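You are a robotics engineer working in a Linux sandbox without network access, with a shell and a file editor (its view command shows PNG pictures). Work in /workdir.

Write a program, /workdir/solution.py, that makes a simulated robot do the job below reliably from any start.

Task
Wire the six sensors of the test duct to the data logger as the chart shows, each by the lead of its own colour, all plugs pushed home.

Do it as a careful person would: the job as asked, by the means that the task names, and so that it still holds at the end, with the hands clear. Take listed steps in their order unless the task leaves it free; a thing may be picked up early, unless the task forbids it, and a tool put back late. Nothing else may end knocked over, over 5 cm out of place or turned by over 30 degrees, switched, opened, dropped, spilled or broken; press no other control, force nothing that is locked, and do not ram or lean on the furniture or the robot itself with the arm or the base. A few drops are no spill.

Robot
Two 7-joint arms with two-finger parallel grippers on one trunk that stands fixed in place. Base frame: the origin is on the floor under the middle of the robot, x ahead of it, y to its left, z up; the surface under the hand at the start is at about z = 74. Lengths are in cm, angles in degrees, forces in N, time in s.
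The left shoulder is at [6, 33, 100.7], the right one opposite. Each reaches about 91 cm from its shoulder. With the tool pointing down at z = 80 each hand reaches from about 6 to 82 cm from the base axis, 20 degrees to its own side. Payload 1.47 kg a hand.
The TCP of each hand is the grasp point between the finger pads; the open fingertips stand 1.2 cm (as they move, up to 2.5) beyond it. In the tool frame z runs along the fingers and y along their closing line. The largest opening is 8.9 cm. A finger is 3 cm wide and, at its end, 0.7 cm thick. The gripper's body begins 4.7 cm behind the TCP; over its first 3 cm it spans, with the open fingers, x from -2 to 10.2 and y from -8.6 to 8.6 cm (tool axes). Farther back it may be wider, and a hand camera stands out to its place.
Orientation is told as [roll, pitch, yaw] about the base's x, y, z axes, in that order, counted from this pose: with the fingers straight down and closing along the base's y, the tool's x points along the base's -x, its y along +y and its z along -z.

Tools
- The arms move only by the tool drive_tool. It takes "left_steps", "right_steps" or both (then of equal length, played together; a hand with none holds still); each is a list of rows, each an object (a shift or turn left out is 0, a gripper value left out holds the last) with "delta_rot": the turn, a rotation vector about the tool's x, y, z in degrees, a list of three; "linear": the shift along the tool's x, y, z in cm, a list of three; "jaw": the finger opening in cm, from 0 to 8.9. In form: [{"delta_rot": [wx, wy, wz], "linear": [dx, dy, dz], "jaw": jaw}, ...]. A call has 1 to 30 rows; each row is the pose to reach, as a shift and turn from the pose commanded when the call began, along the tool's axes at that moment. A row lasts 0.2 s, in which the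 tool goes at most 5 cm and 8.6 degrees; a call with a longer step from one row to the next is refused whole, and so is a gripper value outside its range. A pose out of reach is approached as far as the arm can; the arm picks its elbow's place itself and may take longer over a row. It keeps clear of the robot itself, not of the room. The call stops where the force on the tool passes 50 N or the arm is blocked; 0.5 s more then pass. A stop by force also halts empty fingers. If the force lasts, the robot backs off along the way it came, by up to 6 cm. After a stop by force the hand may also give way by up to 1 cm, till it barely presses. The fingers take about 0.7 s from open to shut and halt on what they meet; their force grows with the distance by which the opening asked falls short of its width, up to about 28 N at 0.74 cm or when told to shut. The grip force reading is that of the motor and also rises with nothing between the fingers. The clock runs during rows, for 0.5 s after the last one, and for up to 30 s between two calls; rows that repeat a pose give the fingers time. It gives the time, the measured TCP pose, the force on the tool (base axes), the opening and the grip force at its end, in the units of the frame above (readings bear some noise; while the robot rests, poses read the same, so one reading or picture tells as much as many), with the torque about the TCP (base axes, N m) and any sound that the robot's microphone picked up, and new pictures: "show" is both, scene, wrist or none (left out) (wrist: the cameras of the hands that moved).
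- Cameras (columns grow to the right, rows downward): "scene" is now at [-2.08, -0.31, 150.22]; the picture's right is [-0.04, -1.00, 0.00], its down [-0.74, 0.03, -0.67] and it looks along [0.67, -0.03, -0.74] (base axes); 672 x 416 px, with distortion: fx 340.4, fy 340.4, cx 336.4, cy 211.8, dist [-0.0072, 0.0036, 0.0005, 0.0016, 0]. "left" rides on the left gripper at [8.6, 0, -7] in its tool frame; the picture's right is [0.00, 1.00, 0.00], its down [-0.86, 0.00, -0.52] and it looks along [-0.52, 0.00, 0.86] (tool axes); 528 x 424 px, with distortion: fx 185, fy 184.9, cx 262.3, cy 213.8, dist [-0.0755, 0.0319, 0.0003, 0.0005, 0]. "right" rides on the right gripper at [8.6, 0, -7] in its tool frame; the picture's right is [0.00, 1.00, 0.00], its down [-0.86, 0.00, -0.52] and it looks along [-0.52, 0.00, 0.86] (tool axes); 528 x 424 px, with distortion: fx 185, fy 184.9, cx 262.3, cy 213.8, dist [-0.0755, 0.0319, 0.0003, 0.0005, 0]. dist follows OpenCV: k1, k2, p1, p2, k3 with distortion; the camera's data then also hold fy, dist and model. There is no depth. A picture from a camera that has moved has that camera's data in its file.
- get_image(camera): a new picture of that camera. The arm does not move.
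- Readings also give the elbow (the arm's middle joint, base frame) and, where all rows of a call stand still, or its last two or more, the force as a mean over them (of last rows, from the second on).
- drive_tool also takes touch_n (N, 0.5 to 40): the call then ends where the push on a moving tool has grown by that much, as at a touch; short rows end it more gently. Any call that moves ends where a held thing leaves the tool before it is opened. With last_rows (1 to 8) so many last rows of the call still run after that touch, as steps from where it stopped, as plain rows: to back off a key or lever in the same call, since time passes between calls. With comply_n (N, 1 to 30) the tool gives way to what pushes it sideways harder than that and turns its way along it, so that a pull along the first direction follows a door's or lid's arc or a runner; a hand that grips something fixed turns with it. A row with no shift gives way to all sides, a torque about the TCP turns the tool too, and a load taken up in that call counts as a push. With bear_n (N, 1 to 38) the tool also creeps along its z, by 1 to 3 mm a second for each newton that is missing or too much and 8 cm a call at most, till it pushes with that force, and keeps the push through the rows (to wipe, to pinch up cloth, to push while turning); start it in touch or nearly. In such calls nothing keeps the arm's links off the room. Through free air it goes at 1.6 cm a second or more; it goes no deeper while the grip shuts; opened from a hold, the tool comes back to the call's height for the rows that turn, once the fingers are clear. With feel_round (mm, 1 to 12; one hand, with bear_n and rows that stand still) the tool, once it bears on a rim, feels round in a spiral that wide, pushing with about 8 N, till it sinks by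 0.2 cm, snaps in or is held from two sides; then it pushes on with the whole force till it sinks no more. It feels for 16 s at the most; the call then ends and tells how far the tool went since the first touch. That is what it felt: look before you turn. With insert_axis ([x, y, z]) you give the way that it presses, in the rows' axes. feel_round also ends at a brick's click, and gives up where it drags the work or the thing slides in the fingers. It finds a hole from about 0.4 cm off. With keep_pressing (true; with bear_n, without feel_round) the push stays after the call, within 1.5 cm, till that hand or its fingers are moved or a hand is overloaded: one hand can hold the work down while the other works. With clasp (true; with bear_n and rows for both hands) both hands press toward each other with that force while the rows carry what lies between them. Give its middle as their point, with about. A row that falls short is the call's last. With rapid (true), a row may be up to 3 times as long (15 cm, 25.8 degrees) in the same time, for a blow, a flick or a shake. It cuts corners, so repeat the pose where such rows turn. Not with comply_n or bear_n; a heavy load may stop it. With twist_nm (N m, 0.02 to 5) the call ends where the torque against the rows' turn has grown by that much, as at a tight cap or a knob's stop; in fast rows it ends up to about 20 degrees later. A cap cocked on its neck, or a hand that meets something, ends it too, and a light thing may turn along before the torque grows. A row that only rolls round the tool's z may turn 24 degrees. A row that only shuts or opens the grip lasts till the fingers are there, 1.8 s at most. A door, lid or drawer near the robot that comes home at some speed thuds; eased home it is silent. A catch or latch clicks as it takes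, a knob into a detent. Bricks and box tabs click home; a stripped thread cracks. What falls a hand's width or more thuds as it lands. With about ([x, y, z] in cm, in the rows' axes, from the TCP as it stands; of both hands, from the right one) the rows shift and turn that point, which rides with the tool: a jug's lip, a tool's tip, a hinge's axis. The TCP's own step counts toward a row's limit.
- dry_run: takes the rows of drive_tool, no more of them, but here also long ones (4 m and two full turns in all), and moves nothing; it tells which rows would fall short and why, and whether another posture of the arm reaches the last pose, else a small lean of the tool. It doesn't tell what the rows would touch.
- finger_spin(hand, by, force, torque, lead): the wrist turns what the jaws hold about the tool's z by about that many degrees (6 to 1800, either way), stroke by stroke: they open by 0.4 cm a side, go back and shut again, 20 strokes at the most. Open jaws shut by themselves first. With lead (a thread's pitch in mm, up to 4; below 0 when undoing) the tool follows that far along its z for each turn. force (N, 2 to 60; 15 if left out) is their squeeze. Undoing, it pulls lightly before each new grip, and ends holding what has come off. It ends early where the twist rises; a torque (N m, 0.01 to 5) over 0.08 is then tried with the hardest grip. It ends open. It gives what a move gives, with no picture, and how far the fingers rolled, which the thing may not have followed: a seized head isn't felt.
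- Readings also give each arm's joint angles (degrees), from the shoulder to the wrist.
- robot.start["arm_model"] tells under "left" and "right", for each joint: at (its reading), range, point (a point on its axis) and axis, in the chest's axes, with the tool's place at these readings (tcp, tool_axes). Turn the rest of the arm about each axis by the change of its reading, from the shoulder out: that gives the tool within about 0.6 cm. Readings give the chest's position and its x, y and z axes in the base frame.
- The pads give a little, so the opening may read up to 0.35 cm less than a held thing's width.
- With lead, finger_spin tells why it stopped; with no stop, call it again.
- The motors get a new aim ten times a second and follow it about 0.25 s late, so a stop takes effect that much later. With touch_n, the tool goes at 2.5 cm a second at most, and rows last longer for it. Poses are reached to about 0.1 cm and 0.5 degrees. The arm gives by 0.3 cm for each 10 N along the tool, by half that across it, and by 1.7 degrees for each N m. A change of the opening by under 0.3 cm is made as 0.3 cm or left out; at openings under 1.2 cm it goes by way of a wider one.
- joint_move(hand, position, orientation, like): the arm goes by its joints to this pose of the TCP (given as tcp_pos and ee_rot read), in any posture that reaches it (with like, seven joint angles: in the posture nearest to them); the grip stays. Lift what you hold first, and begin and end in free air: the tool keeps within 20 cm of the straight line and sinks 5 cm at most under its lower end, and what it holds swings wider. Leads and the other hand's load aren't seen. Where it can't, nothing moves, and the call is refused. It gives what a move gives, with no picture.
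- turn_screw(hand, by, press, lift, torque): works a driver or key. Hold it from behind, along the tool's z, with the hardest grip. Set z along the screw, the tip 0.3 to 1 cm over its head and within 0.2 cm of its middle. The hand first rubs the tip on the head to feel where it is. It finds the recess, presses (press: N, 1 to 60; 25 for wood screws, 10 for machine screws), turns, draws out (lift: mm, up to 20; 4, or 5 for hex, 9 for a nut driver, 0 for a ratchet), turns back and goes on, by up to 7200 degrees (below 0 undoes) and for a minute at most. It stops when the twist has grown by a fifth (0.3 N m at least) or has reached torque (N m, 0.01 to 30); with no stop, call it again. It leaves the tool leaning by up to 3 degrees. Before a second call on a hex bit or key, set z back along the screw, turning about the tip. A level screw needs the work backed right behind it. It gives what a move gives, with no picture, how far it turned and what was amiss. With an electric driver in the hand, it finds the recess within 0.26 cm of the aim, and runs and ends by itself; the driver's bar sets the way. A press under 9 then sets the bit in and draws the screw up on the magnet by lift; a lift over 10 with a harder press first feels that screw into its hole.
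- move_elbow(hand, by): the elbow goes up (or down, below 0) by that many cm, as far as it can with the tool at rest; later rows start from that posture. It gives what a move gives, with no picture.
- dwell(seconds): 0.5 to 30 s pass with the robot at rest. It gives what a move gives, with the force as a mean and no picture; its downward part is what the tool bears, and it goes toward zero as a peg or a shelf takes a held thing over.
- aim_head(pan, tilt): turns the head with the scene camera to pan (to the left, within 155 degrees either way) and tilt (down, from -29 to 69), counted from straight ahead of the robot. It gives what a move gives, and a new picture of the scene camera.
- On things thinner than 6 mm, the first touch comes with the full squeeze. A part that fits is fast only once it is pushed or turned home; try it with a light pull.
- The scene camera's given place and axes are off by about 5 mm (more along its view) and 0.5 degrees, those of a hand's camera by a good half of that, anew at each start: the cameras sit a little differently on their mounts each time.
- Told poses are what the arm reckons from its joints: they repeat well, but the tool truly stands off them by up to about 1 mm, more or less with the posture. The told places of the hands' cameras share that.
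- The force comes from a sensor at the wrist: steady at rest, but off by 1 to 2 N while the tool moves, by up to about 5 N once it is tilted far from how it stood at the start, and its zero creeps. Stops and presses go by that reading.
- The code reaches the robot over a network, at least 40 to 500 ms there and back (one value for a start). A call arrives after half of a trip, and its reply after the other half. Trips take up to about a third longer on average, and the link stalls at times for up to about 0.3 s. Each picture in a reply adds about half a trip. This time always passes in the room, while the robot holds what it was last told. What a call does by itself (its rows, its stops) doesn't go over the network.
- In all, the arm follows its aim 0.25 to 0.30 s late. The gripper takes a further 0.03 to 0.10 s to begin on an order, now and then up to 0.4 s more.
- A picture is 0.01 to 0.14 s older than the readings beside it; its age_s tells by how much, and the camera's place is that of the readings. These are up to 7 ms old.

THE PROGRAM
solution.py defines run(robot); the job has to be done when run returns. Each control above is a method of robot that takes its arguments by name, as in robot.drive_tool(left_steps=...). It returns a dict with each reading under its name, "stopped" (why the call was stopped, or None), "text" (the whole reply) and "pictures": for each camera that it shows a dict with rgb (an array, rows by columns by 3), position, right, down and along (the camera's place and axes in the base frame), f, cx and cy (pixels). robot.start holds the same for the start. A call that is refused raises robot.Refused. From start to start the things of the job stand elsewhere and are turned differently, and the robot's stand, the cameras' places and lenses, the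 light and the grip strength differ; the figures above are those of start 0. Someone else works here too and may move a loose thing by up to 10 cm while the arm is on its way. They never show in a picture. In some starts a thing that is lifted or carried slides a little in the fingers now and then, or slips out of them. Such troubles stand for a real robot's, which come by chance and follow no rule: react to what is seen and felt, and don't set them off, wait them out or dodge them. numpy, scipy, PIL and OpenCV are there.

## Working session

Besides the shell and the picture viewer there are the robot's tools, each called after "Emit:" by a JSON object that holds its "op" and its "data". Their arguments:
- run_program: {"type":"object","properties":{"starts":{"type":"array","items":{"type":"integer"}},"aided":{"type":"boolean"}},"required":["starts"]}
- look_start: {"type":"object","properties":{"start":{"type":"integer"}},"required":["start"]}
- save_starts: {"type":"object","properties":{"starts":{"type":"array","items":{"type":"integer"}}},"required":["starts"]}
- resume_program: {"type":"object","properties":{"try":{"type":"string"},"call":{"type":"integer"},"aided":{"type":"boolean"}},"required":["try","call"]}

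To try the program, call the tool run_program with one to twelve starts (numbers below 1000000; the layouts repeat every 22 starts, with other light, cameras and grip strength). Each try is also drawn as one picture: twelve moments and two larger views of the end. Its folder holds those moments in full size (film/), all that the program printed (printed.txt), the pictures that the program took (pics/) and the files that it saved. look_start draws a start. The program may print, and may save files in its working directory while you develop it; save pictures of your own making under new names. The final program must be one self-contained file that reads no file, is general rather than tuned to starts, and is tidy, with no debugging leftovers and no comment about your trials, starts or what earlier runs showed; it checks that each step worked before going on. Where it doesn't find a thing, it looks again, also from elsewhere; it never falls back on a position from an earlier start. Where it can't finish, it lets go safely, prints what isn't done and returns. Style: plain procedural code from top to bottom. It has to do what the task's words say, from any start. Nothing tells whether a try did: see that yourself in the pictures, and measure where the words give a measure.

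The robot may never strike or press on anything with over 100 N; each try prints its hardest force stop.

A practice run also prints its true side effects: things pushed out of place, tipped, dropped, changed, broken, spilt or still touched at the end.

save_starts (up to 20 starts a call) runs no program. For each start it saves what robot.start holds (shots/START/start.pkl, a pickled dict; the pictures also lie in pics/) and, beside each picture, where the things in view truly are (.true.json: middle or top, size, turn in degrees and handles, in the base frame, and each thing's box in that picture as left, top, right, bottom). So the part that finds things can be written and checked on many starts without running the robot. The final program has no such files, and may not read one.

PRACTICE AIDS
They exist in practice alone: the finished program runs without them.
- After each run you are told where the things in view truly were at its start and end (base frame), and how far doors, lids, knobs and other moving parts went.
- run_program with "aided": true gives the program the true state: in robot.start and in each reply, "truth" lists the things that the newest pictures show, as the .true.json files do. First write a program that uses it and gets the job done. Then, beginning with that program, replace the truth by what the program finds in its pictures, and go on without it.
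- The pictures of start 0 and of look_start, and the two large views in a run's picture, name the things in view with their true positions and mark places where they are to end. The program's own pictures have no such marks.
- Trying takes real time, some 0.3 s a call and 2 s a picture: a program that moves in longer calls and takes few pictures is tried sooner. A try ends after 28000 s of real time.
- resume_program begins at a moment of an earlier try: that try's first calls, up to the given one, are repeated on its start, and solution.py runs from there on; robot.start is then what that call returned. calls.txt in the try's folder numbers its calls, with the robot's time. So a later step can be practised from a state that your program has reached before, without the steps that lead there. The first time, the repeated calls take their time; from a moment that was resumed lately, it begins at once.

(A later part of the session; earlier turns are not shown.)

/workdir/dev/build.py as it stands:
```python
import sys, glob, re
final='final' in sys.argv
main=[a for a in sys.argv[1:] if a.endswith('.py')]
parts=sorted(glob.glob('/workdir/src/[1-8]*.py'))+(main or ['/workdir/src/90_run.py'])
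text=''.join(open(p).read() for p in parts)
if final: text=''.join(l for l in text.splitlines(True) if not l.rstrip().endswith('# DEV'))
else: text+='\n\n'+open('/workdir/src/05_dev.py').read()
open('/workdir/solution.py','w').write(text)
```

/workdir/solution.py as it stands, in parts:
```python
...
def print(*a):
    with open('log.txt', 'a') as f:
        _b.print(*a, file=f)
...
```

```bash
cd /workdir; python3 dev/log2.py 020_start{82,68,70,73,75,77,79,81,84,85,86,87} | grep -v "^  [0-9]* [a-z0-9]* #[0-9]*: \(G[.0-9]* \)\?\(tow[.0-9]* p[-.0-9/]*\|rake\) G pr OK$" | cut -c1-220; python3 dev/build.py final; awk 'length>120{print FILENAME": "FNR": "length}' solution.py; grep -n "DEV\|print(" solution.py; wc -l solution.py; python3 - <<'E'
import ast,re
s=open('/workdir/solution.py').read(); t=ast.parse(s)
names=[n.name for n in t.body if isinstance(n,ast.FunctionDef)]+[x.id for n in t.body if isinstance(n,ast.Assign) for tg in n.targets for x in ast.walk(tg) if isinstance(x,ast.Name)]
print([n for n in names if len(re.findall(r'\b%s\b'%n,s))<2])
for f in t.body:
    if isinstance(f,ast.FunctionDef):
        st={x.id for x in ast.walk(f) if isinstance(x,ast.Name) and isinstance(x.ctx,ast.Store)}|{a.arg for a in f.args.args}
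        ld={x.id for x in ast.walk(f) if isinstance(x,ast.Name) and isinstance(x.ctx,ast.Load)}
        if st-ld-{'_'}: print(f.name,st-ld-{'_'})
E
```

```text
020_start82
  82 yellow9 #16: GNone.27 rake G.26 tow.01 p0.04/0.36 G pr OK
  213 orange6 #32: G.07 tow.11 p0.52/0.48 G.07 tug.04 p0.03/1.43 G pr
  301 orange13 #42: G.28 tow.1 p0.06/0.39 G.22 tug.04 p0.05/1.37 G pr OK
  481 white12 #64: G.04 tow.1 p0.04/0.39 G.15 tug.17 p0.45/1.4 G pr OK
020_start68
  39 blue3 #11: rake G.35 tow.08 p0.03/0.32 G.14 t0.22 pr OK
  159 orange13 #22: G t0.5 tow.0 p0.04/0.32 G pr OK
020_start70
  192 red8 #32: G.06 tow.13 p0.42/0.45 G.15 tug.07 p0.44/1.41 G.11 t0.32 pr OK
020_start73
  199 red2 #30: G.16 tug.05 p0.0/1.39 G pr OK
  289 orange6 #40: G.24 tow.24 p1.32/0 tug.17 p0.36/1.39 G pr OK
  348 green5 #46: G.31 tug.21 p0.42/1.39 G pr OK
020_start75
  37 greenedge #11: tow.0 p0.04/0.36
  136 blue11 #22: G.20 tow.11 p0.05/0.4 G.08 tug.19 p0.39/1.4 G pr OK
020_start77
  38 orange6 #11: rake G.33 tow.11 p0.13/0.32 G.24 t0.45 pr OK
  119 yellow9 #18: rake G.12 tow.01 p0.05/0.36 G pr OK
  279 red2 #37: G.06 tow.15 p0.17/0.53 G.22 tug.24 p0.55/1.41 G pr pr
  379 blue3 #47: G w1.51 pr OK
  543 green5 #67: G w1.51 pr OK
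020_start79
  33 red2 #11: G.14 tow.12 p0.26/0.39 G.03 tug.25 p0.43/1.4 G pr OK
  314 blue3 #47: G.14 tug.17 p0.04/0.39 G pr OK
020_start81
  64 orange13 #15: tug.03 p-0.02/1.41 G pr OK
  137 blue11 #24: G.13 tow.2 p1.38/0 tug.12 p0.44/1.47 G pr OK
  305 red8 #46: G
  424 red8 #64: G.37 tow.23 p0.02/0.64 STOP(the held thing left the too) G.25 tug.03 p0.0/1.41 G pr OK
020_start84
  47 greenedge #13: tow.0 p0.05/0.36
  73 greenedge #15: tug.06 p0.07/1.4
  97 yellow9 #17: G pr pr
  144 orange6 #23: G STOP(the held thing left the too)
  368 yellow0 #49: G.41 tow.1 p0.07/0.48 G.12 tug.22 p0.06/1.44 G.21 t0.26 pr OK
020_start85
  31 greenedge #11: tow.0 p0.07/0.36
  166 orange6 #29: G w1.51 pr OK
  194 orange13 #33: G STOP(the held thing left the too)
020_start86
  34 yellow9 #11: rake G.14 tow.16 p0.48/0.24 G.23 t0.35 pr OK
  109 orange6 #18: tug.08 p-0.03/1.47 G pr OK
  274 white12 #39: G.29 tow.13 p0.04/0.64 G.24 tug.12 p0.45/1.41 G pr OK
020_start87
  215 blue3 #32: G.20 tow.18 p0.41/0.35 G.29 tug.2 p1.43/0 nudge G.26 t0.41 pr OK
solution.py: 535: 122
solution.py: 978: 122
solution.py: 1031: 121
solution.py: 1091: 123
solution.py: 1100: 121
solution.py: 1234: 122
solution.py: 1246: 121
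265:                print(f'The {hand} arm keeps its posture: {refusal}')
1312:        print('Nothing is wired: the logger and the sensors were not found.')
1317:        print('Nothing is wired: the chart could not be read.')
1323:            print('All six leads are plugged home at both ends.')
1335:        print(f'The job is broken off, since the robot refused a move: {refusal}')
1342:            print(f"Not done: the {end['colour']} lead is not plugged home at {place}.")
1342 solution.py
['run']
rake {'cost'}
pinch_and_draw {'cost'}
```

```bash
cd /workdir && ls && ls src && wc -l src/* solution.py && awk 'length>120 {print FILENAME": "FNR": "length}' solution.py && grep -n "cost" src/60_grasp.py && du -sh runs && df -h .
```

```text
dev
pics
runs
shots
solution.py
src
start0
05_dev.py
10_base.py
20_motion.py
30_rig.py
40_chart.py
50_plugs.py
60_grasp.py
70_insert.py
80_check.py
90_run.py
    23 src/05_dev.py
   122 src/10_base.py
   156 src/20_motion.py
   197 src/30_rig.py
    91 src/40_chart.py
   150 src/50_plugs.py
   306 src/60_grasp.py
   112 src/70_insert.py
    63 src/80_check.py
   174 src/90_run.py
  1342 solution.py
  2736 total
solution.py: 535: 122
solution.py: 978: 122
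solution.py: 1031: 121
solution.py: 1091: 123
solution.py: 1100: 121
solution.py: 1234: 122
solution.py: 1246: 121
109:    cost, spot, across, start = min(choices, key=lambda choice: choice[0])
113:    print('  rake', spot.round(1), round(cost, 1), needed, (length * way).round(1))  # DEV
126:    costs = read_view(view, others, spot + shifts, patch((-2.4, 2.6), (0.1, 2.7))).mean(1)
128:        costs += 0.2 * read_view(view, others, spot + part * shifts, patch((-5, 2), (0.1, 0.7))).mean(1)
129:    costs += 0.03 * np.array([max(0, BENCH_EDGE + 8 - depth_and_left(world['rig'][hand], spot + shift)[0])
131:    for shift in shifts[np.argsort(costs + 0.003 * np.linalg.norm(shifts, axis=1))]:
149:    cost, pose = min(choices, key=lambda choice: choice[0])
151:    print('  tug' if len(spots) == 1 else '  tow', round(float(cost), 2), pose.round(1), shift)  # DEV
186:    costs = busy((-2, 2), (0.95, 1.9)) + busy((-2.5, 2.5), (1.9, 3.9))
187:    costs += [3 * (not on_open_bench(world, hand, plug['pose'] + shove)) for shove in shoves]
188:    shove = shoves[costs.argmin()]
189:    if pose is None or abs(pose[4]) > 5 or costs.min() >= 3:
199:        print('  nudge', costs.round(2), along, round(height, 2))  # DEV
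2.0G	runs
Filesystem      Size  Used Avail Use% Mounted on
/dev/vda        252G  3.5G   78G   5% /
```

```bash
cd /workdir && sed -n 1,420p solution.py
```

```text
"""Wire six duct sensors to a data logger, each by the lead of its colour, as the chart shows."""
import cv2
import numpy as np
from scipy.optimize import least_squares, linear_sum_assignment
from scipy.spatial.transform import Rotation

HANDS = ('left', 'right')
SIDE = {'left': 1, 'right': -1}
UP = np.array([0.0, 0.0, 1.0])
TOOL_DOWN = np.diag([-1.0, 1.0, -1.0])

# The equipment, in cm. The rig's frame has its origin on the bench under the logger's last socket,
# its first axis into the front panels, its second to the left and its third up.
BENCH_Z = 74.0
BENCH_EDGE = -33.2
SOCKET_HEIGHT = 5.0
SOCKET_LEFT = np.r_[4.2 * np.arange(7, -1, -1), -8.9 - 6.0 * np.arange(6)]
CHANNELS = 8
LOGGER_TOP, SENSOR_TOP = 12.0, 10.0
HUES = {'red': (-40, 12), 'orange': (12, 38), 'yellow': (38, 90), 'green': (90, 178), 'blue': (178, 260)}
COLOURS = (*HUES, 'white')
PLUG_RADIUS = 0.74
PIN_TIP = 2.7           # from the middle of the plug's coloured body
SEATED_DEPTH = 1.0      # of the pin's tip in its socket
LEAD_LENGTH = 75.0
PROUD = 0.28            # a plug that seems to stand out this much further may not have snapped in

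TRAVEL_HEIGHT = 17.0    # of the TCP over the bench: the fingers clear all the equipment
CARRY_HEIGHT = 11.5     # a held plug clears those that are plugged in
JAW = 2.1               # the opening that goes round a plug
DRAG_LIMIT = 10         # N: more than this means that a cord has caught on something
FIRST_PUSH, PUSH_LIMIT = 30, 42     # N
ELBOW_OUT = [-99, 60, 107, 99, -58, 100, -98]       # a parked arm's joints: all the bench is in easy reach


# ---------------------------------------------------------------- geometry and cameras

def heading(yaw):
    return np.array([np.cos(np.radians(yaw)), np.sin(np.radians(yaw)), 0.0])


def turned(yaw):
    return Rotation.from_euler('z', yaw, degrees=True).as_matrix()


def wrap(angle):
    return (angle + 180.0) % 360.0 - 180.0


def tool_axes(pose):
    """A pose is [x, y, z, yaw, lean, pitch]: the tool is pitched, then leant about its heading."""
    return Rotation.from_euler('ZXY', pose[3:6], degrees=True).as_matrix() @ TOOL_DOWN


def rig_to_base(rig, points):
    """A rig is [x, y, z, yaw] of its frame."""
    return np.asarray(points, float) @ turned(rig[3]).T + rig[:3]


def base_to_rig(rig, points):
    return (np.asarray(points, float) - rig[:3]) @ turned(rig[3])


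def camera(picture, mount=np.zeros(6)):
    """The picture's camera, corrected for how it really sits on its mount."""
    axes = np.column_stack([picture['right'], picture['down'], picture['along']])
    return {'rgb': picture['rgb'], 'position': picture['position'] + axes @ mount[:3],
            'axes': axes @ Rotation.from_rotvec(mount[3:], degrees=True).as_matrix(),
            'f': (picture['f'], picture.get('fy', picture['f'])), 'centre': (picture['cx'], picture['cy']),
            'dist': picture.get('dist', np.zeros(5))}


def project(cam, points):
    """Pixel of each point; far outside the picture for a point that isn't in front of the camera."""
    q = (np.asarray(points, float) - cam['position']) @ cam['axes']
    depth = np.maximum(q[..., 2], 1e-3)
    x, y = np.clip(q[..., 0] / depth, -3, 3), np.clip(q[..., 1] / depth, -3, 3)
    k1, k2, p1, p2, k3 = cam['dist']
    r2 = x * x + y * y
    gain = 1 + r2 * (k1 + r2 * (k2 + r2 * k3))
    u = cam['f'][0] * (x * gain + 2 * p1 * x * y + p2 * (r2 + 2 * x * x)) + cam['centre'][0]
    v = cam['f'][1] * (y * gain + p1 * (r2 + 2 * y * y) + 2 * p2 * x * y) + cam['centre'][1]
    return np.where(((q[..., 2] > 0.5) & (r2 < 6))[..., None], np.stack([u, v], -1), -1000.0)


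def in_picture(cam, pixels, margin=2):
    rows, columns = cam['rgb'].shape[:2]
    u, v = pixels[..., 0], pixels[..., 1]
    return (u > margin) & (u < columns - 1 - margin) & (v > margin) & (v < rows - 1 - margin)


def sample(image, pixels):
    """The image's values at these pixels, interpolated."""
    table = pixels.reshape(-1, pixels.shape[-2], 2).astype(np.float32)
    values = cv2.remap(image.astype(np.float32), table, None, cv2.INTER_LINEAR, borderMode=cv2.BORDER_REPLICATE)
    return values.reshape(pixels.shape[:-1] + image.shape[2:])


def plane_points(corner, across, down, width, height, cell):
    columns, rows = np.meshgrid(np.arange(round(width / cell) + 1), np.arange(round(height / cell) + 1))
    return corner + cell * (columns[..., None] * np.asarray(across) + rows[..., None] * np.asarray(down))


def rectify(cam, points):
    """What the camera shows at a grid of points, and where it shows anything."""
    pixels = project(cam, points).astype(np.float32)
    image = cv2.remap(cam['rgb'].astype(np.float32), pixels[..., 0], pixels[..., 1], cv2.INTER_CUBIC,
                      borderMode=cv2.BORDER_REPLICATE)
    return np.clip(image, 0, 255), in_picture(cam, pixels)


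def chroma(rgb):
    return rgb.max(-1) - rgb.min(-1)


def ramp(value, low, high):
    return np.clip((value - low) / (high - low), 0, 1)


def hue_of(rgb):
    red, green, blue = np.moveaxis(rgb, -1, 0)
    return (np.degrees(np.arctan2(np.sqrt(3) * (green - blue), 2 * red - green - blue)) + 70) % 360 - 70


# ---------------------------------------------------------------- moving the arms

def measured(world, hand):
    """The tool's place and axes as last read."""
    reply = world['reply']
    axes = Rotation.from_euler('xyz', reply[hand + '_ee_rot'], degrees=True).as_matrix() @ TOOL_DOWN
    return np.array(reply[hand + '_tcp_pos'], float), axes


def adopt_measured(world, hand):
    """Take the measured pose as the commanded one, keeping count of whole turns."""
    place, axes = measured(world, hand)
    angles = Rotation.from_matrix(axes @ TOOL_DOWN).as_euler('ZXY', degrees=True)
    before = world['pose'][hand][3]
    angles[0] = before + wrap(angles[0] - before)
    world['pose'][hand] = np.r_[place, angles]


def force(world, hand):
    return np.array(world['reply'][hand + '_ft_force'], float)


def pose_error(world, hand, pose):
    place, axes = measured(world, hand)
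    turn = np.degrees(Rotation.from_matrix(axes.T @ tool_axes(pose)).magnitude())
    return np.linalg.norm(place - pose[:3]), turn


def subdivide(start, waypoints, step, turn):
    poses = []
    for goal in waypoints:
        angle = np.linalg.norm(goal[3:] - start[3:])
        count = max(1, int(np.ceil(max(np.linalg.norm(goal[:3] - start[:3]) / step, angle / turn) - 1e-6)))
        poses += [start + (goal - start) * k / count for k in range(1, count + 1)]
        start = goal
    return poses


def as_rows(start, poses, jaw=None):
    axes = tool_axes(start)
    rows = []
    for pose in poses:
        row = {'linear': (axes.T @ (pose[:3] - start[:3])).tolist(),
               'delta_rot': Rotation.from_matrix(axes.T @ tool_axes(pose)).as_rotvec(degrees=True).tolist()}
        if jaw is not None:
            row['jaw'] = float(jaw)
        rows.append(row)
    return rows


def drive(robot, world, paths, step=4.5, turn=7.8, jaw=None, rest=0, show=None, **options):
    """Lead each hand through its waypoints; rest adds rows at the last one. Tells why it stopped, or None."""
    poses = {hand: subdivide(world['pose'][hand], [np.array(p, float) for p in path], step, turn)
             for hand, path in paths.items()}
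    count = max(len(p) for p in poses.values()) + rest
    poses = {hand: p + p[-1:] * (count - len(p)) for hand, p in poses.items()}
    first = 0
    while first < count:
        last = min(count, first + 30)
        while any(abs(q[3] - world['pose'][hand][3]) > 160 for hand, p in poses.items() for q in p[first:last]):
            last -= 1
        call = {hand + '_steps': as_rows(world['pose'][hand], p[first:last], jaw) for hand, p in poses.items()}
        if show and last == count:
            call['show'] = show
        world['reply'] = robot.drive_tool(**call, **options)
        for hand, p in poses.items():
            world['pose'][hand] = p[last - 1].copy()
            if world['reply']['stopped']:
                adopt_measured(world, hand)
        if world['reply']['stopped']:
            return world['reply']['stopped']
        first = last
    return None


def move(robot, world, paths, exact=False, **options):
    """A drive through free air; exact adds a second one for what the first has missed."""
    stopped = drive(robot, world, paths, **options)
    for hand in paths:
        adopt_measured(world, hand)
    for hand, path in paths.items():
        off, turn = pose_error(world, hand, np.array(path[-1], float))
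        if not stopped and (off > 3 or turn > 8):
            stopped = 'the arm fell short'
        elif not stopped and exact and (off > 0.06 or turn > 0.5):
            stopped = move(robot, world, {hand: path[-1:]})
    return stopped


def in_reach(robot, world, hand, waypoints):
    start = world['pose'][hand]
    poses = subdivide(start, waypoints, 30, 60)
    return 'every row is in reach' in robot.dry_run(**{hand + '_steps': as_rows(start, poses)})['text']


def set_jaw(robot, world, hand, jaw):
    """Open or shut the fingers in place and tell the opening that results."""
    drive(robot, world, {hand: [world['pose'][hand]]}, jaw=jaw, rest=1)
    return world['reply'][hand + '_gripper_width']


def shifted(pose, shift):
    return np.r_[pose[:3] + shift, pose[3:]]


def backed(pose, distance):
    """The pose drawn back along the fingers."""
    return shifted(pose, -distance * tool_axes(pose)[:, 2])


def at_height(pose, z):
    return np.r_[pose[:2], z, pose[3:]]


def rig_pose(rig, depth, left, height, yaw=0.0, pitch=0.0):
    return np.r_[rig_to_base(rig, [depth, left, height]), rig[3] + yaw, 0.0, pitch]


def rise(robot, world, hand):
    """Draw the hand back along its fingers to the travelling height."""
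    pose = world['pose'][hand]
    climb = BENCH_Z + TRAVEL_HEIGHT - pose[2]
    if climb > 0.5:
        move(robot, world, {hand: [backed(pose, climb / -tool_axes(pose)[2, 2])]})


def park(robot, world, hands):
    """Up, then out to the side, where the arms hide nothing of the bench from the head."""
    poses = {hand: np.array([48, 60 * SIDE[hand], BENCH_Z + 28, 75 * SIDE[hand], 0, 0]) for hand in hands}
    for hand in hands:
        rise(robot, world, hand)
    move(robot, world, {hand: [poses[hand]] for hand in hands})
    for hand in hands:
        if np.abs(np.array(world['reply'][hand + '_joint angles']) - ELBOW_OUT).max() > 20:
            try:
                world['reply'] = robot.joint_move(hand=hand, position=poses[hand][:3].tolist(),
                                                  orientation=[0, 0, float(poses[hand][3])], like=ELBOW_OUT)
                world['pose'][hand] = poses[hand]
                adopt_measured(world, hand)
            except robot.Refused as refusal:
                print(f'The {hand} arm keeps its posture: {refusal}')


def look(robot, world, name):
    """The newest picture of this camera; a new one if the last reply brought none."""
    picture = world['reply'].get('pictures', {}).get(name)
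    if picture is None:
        picture = robot.get_image(camera=name)['pictures'][name]
    if name in HANDS:
        picture['tool'] = measured(world, name)
    return picture


# ---------------------------------------------------------------- finding the logger and the sensors

CAP_FRONT = 1.1         # the caps' coloured fronts make the rig seem this much nearer to the head
SURVEY_JAW = 0.5        # the fingers hide little, and the gap between them marks their middle
HOLE_CELL = 0.05


def find_rig_roughly(picture):
    """Fit the row of coloured sensor caps and the logger's blue lid to the head camera's picture."""
    cam = camera(picture)
    rgb = cv2.GaussianBlur(cam['rgb'].astype(np.float32), (0, 0), 0.7)
    vivid = chroma(rgb) / (rgb.max(-1) + 40)
    blue = np.clip((rgb[..., 2] - rgb[..., 0]) / (rgb.max(-1) + 40), 0, 0.3)
    bright = rgb.max(-1) / np.percentile(rgb.max(-1), 90)
    sensors = SOCKET_LEFT[CHANNELS:]
    caps = np.array([[[depth, left + side, SENSOR_TOP] for depth in (0.7, 2.7) for side in (-1.2, 0, 1.2)]
                     for left in sensors])
    gaps = np.array([[0.7, left - 3, SENSOR_TOP] for left in np.r_[sensors[0] + 6, sensors]])
    lid = np.array([[depth, left, LOGGER_TOP] for depth in (1.5, 5) for left in np.linspace(-1.5, 31, 8)])
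    beside = np.array([[3, 34.5, LOGGER_TOP], [-2, 5, LOGGER_TOP], [-2, 15, LOGGER_TOP], [-2, 25, LOGGER_TOP]])

    def score(places, yaw):
        def at(image, points):
            pixels = project(cam, places[:, None] + points.reshape(-1, 3) @ turned(yaw).T)
            return (sample(image, pixels) * in_picture(cam, pixels)).reshape((-1,) + points.shape[:-1])
        colours = np.sort(at(vivid, caps).mean(2), 1)[:, 1:].mean(1)
        return (colours - at(vivid, gaps).mean(1) + at(blue, lid).mean(1) - at(blue, beside).mean(1)
                + 0.3 * (at(bright, caps).mean(2).min(1) - at(bright, gaps).mean(1)))

    best, value = np.array([68.0, 0.0, BENCH_Z, 0.0]), 0.0
    for span, cell, yaws in ((30, 1.0, np.arange(-20, 21, 2.5)), (1.5, 0.2, np.arange(-3, 3.1, 0.5))):
        places = plane_points(best[:3] - [span * 0.7, span, 0], [1, 0, 0], [0, 1, 0],
                              1.4 * span, 2 * span, cell).reshape(-1, 3)
        yaws = yaws + best[3]
        scores = np.array([score(places, yaw) for yaw in yaws])
        turn, place = np.unravel_index(scores.argmax(), scores.shape)
        best, value = np.r_[places[place], yaws[turn]], scores.max()
    return best if value > 0.45 else None


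def socket_points(rig):
    return rig_to_base(rig, [[0, left, SOCKET_HEIGHT] for left in SOCKET_LEFT])


def hidden_by_hand(cam, points, jaw):
    """Whether the hand's own fingers or body may stand between its camera and these points."""
    q = (points - cam['position']) @ cam['axes']
    x, y = q[..., 0] / np.maximum(q[..., 2], 1e-3), q[..., 1] / np.maximum(q[..., 2], 1e-3)
    outer = np.interp(y, [0.1, 0.42, 0.5, 0.8, 1.0], [0.12, 0.22, 0.33, 0.75, 1.1]) + 0.075 * jaw
    inner = np.interp(y, [0.1, 0.4, 0.9], [0.036, 0.042, 0.05]) * jaw - 0.05
    return (y > 0.72) | ((y > 0.07) & (np.abs(x) < outer) & (np.abs(x) > inner))


def hole_map(cam, rig):
    """How much each spot of the panels' plane looks like a small dark hole."""
    points = rig_to_base(rig, plane_points(np.array([0, 34, SOCKET_HEIGHT + 3]), [0, -1, 0], [0, 0, -1],
                                           78, 6, HOLE_CELL))
    image, seen = rectify(cam, points)
    grey = cv2.GaussianBlur(image.mean(-1), (0, 0), 0.14 / HOLE_CELL)
    ring = [np.roll(grey, (round(11 * np.sin(a)), round(11 * np.cos(a))), (0, 1))
            for a in np.arange(12) * np.pi / 6]
    ring = np.sort(ring, 0)
    holes = np.clip((ring[1:5].mean(0) - grey) / (ring.mean(0) + 10), 0, 1)
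    return points, grey, holes * cv2.erode(seen.astype(np.uint8), np.ones((25, 25), np.uint8))


def find_holes(cam, rig, reach):
    """Pixels of the sockets' holes, by socket number, looked for within reach (cm) of where rig has them."""
    points, grey, holes = hole_map(cam, rig)
    sockets = socket_points(rig)
    sight = sockets - cam['position']
    distance = np.linalg.norm(sight, axis=1)
    usable = (in_picture(cam, project(cam, sockets), 12) & ~hidden_by_hand(cam, sockets, SURVEY_JAW)
              & (sight @ heading(rig[3]) > 0.4 * distance) & (distance < 36))
    numbers = np.flatnonzero(usable)
    if len(numbers) < 2:
        return {}
    columns = (34 - SOCKET_LEFT[numbers]) / HOLE_CELL
    middle, offsets = columns.mean(), columns - columns.mean()
    wide = cv2.GaussianBlur(cv2.dilate(holes, np.ones((5, 5), np.uint8)), (0, 0), 1.5)
    span = np.arange(-reach, reach + 0.01, 0.1)
    shifts = np.stack(np.meshgrid(span / HOLE_CELL, span[np.abs(span) < 1.6] / HOLE_CELL), -1).reshape(-1, 1, 2)
    best = (0.0, None)
    for scale in 1 + np.linspace(-0.05, 0.05, 13) * reach:
        for slope in np.linspace(-0.02, 0.02, 7) * reach:
            spots = shifts + np.stack([middle + scale * offsets, 3 / HOLE_CELL + slope * offsets], -1)
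            scores = sample(wide, spots).mean(1)
            if scores.max() > best[0]:
                best = (scores.max(), spots[scores.argmax()])
    if best[0] < 0.12:
        return {}
    found = {}
    for number, (column, row) in zip(numbers, np.round(best[1]).astype(int)):
        if not (16 <= column < holes.shape[1] - 16 and 16 <= row < holes.shape[0] - 16):
            continue
        window = holes[row - 5:row + 6, column - 5:column + 6]
        if window.max() < max(0.12, 0.4 * best[0]):
            continue
        down, across = np.unravel_index(window.argmax(), window.shape)
        row, column = row + down - 5, column + across - 5
        patch = grey[row - 8:row + 9, column - 8:column + 9]
        weight = np.clip(patch.min() + 0.55 * (np.percentile(patch, 70) - patch.min()) - patch, 0, None)
        spot = np.tensordot(weight, points[row - 8:row + 9, column - 8:column + 9], 2) / weight.sum()
        found[number] = project(cam, spot)
    return found


def find_finger_gap(pictures):
    """A point midway between the nearly shut fingers, and the column where the first picture shows it."""
    middle = np.array([-1.5, 0.0, 1.1])
    spots = plane_points(middle - [0, 1.2, 0.8], [0, 1, 0], [0, 0, 1], 2.4, 1.6, 0.03)
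    offsets = []
    for picture in pictures:
        place, axes = picture['tool']
        profile = rectify(camera(picture), place + spots @ axes.T)[0].mean((0, 2))
        dark = np.percentile(profile, 25)
        weight = np.clip(profile - dark - 0.4 * (profile.max() - dark), 1e-6, None)
        offsets.append(weight @ spots[0, :, 1] / weight.sum())
    place, axes = pictures[0]['tool']
    seen = place + axes @ (middle + [0, np.median(offsets), 0])
    return place + axes @ middle, project(camera(pictures[0]), seen)[0]


def fit_rig(pictures, sightings, gap, rig, mount):
    """The rig's pose and the camera's seat on its mount that best explain the holes and the gap seen."""
    def misfit(x):
        errors = [(project(camera(picture, x[4:]), socket_points(x[:4])[list(holes)])
                   - np.array(list(holes.values()))).ravel() / 0.25
                  for picture, holes in zip(pictures, sightings) if holes]
        errors = np.concatenate(errors)
        errors = np.sign(errors) * np.sqrt(2 * (np.sqrt(1 + errors ** 2) - 1))
        return np.r_[errors, x[4:] / [0.25, 0.25, 0.5, 0.3, 0.3, 0.3], (x[2] - BENCH_Z) / 0.05,
                     (project(camera(pictures[0], x[4:]), gap[0])[0] - gap[1]) / 0.15]
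    fit = least_squares(misfit, np.r_[rig, mount])
    return fit.x[:4], fit.x[4:], float(np.sqrt(np.mean(fit.fun[:-8] ** 2)))


def calibrate_from(pictures, gap, rig):
    """The rig, the camera's mount and their misfit, as found from this first guess of the rig."""
    mount, sightings = np.zeros(6), []
    for picture in pictures:
        sightings.append(find_holes(camera(picture, mount), rig, 1.2 if any(sightings) else 2.0))
        if any(sightings):
```

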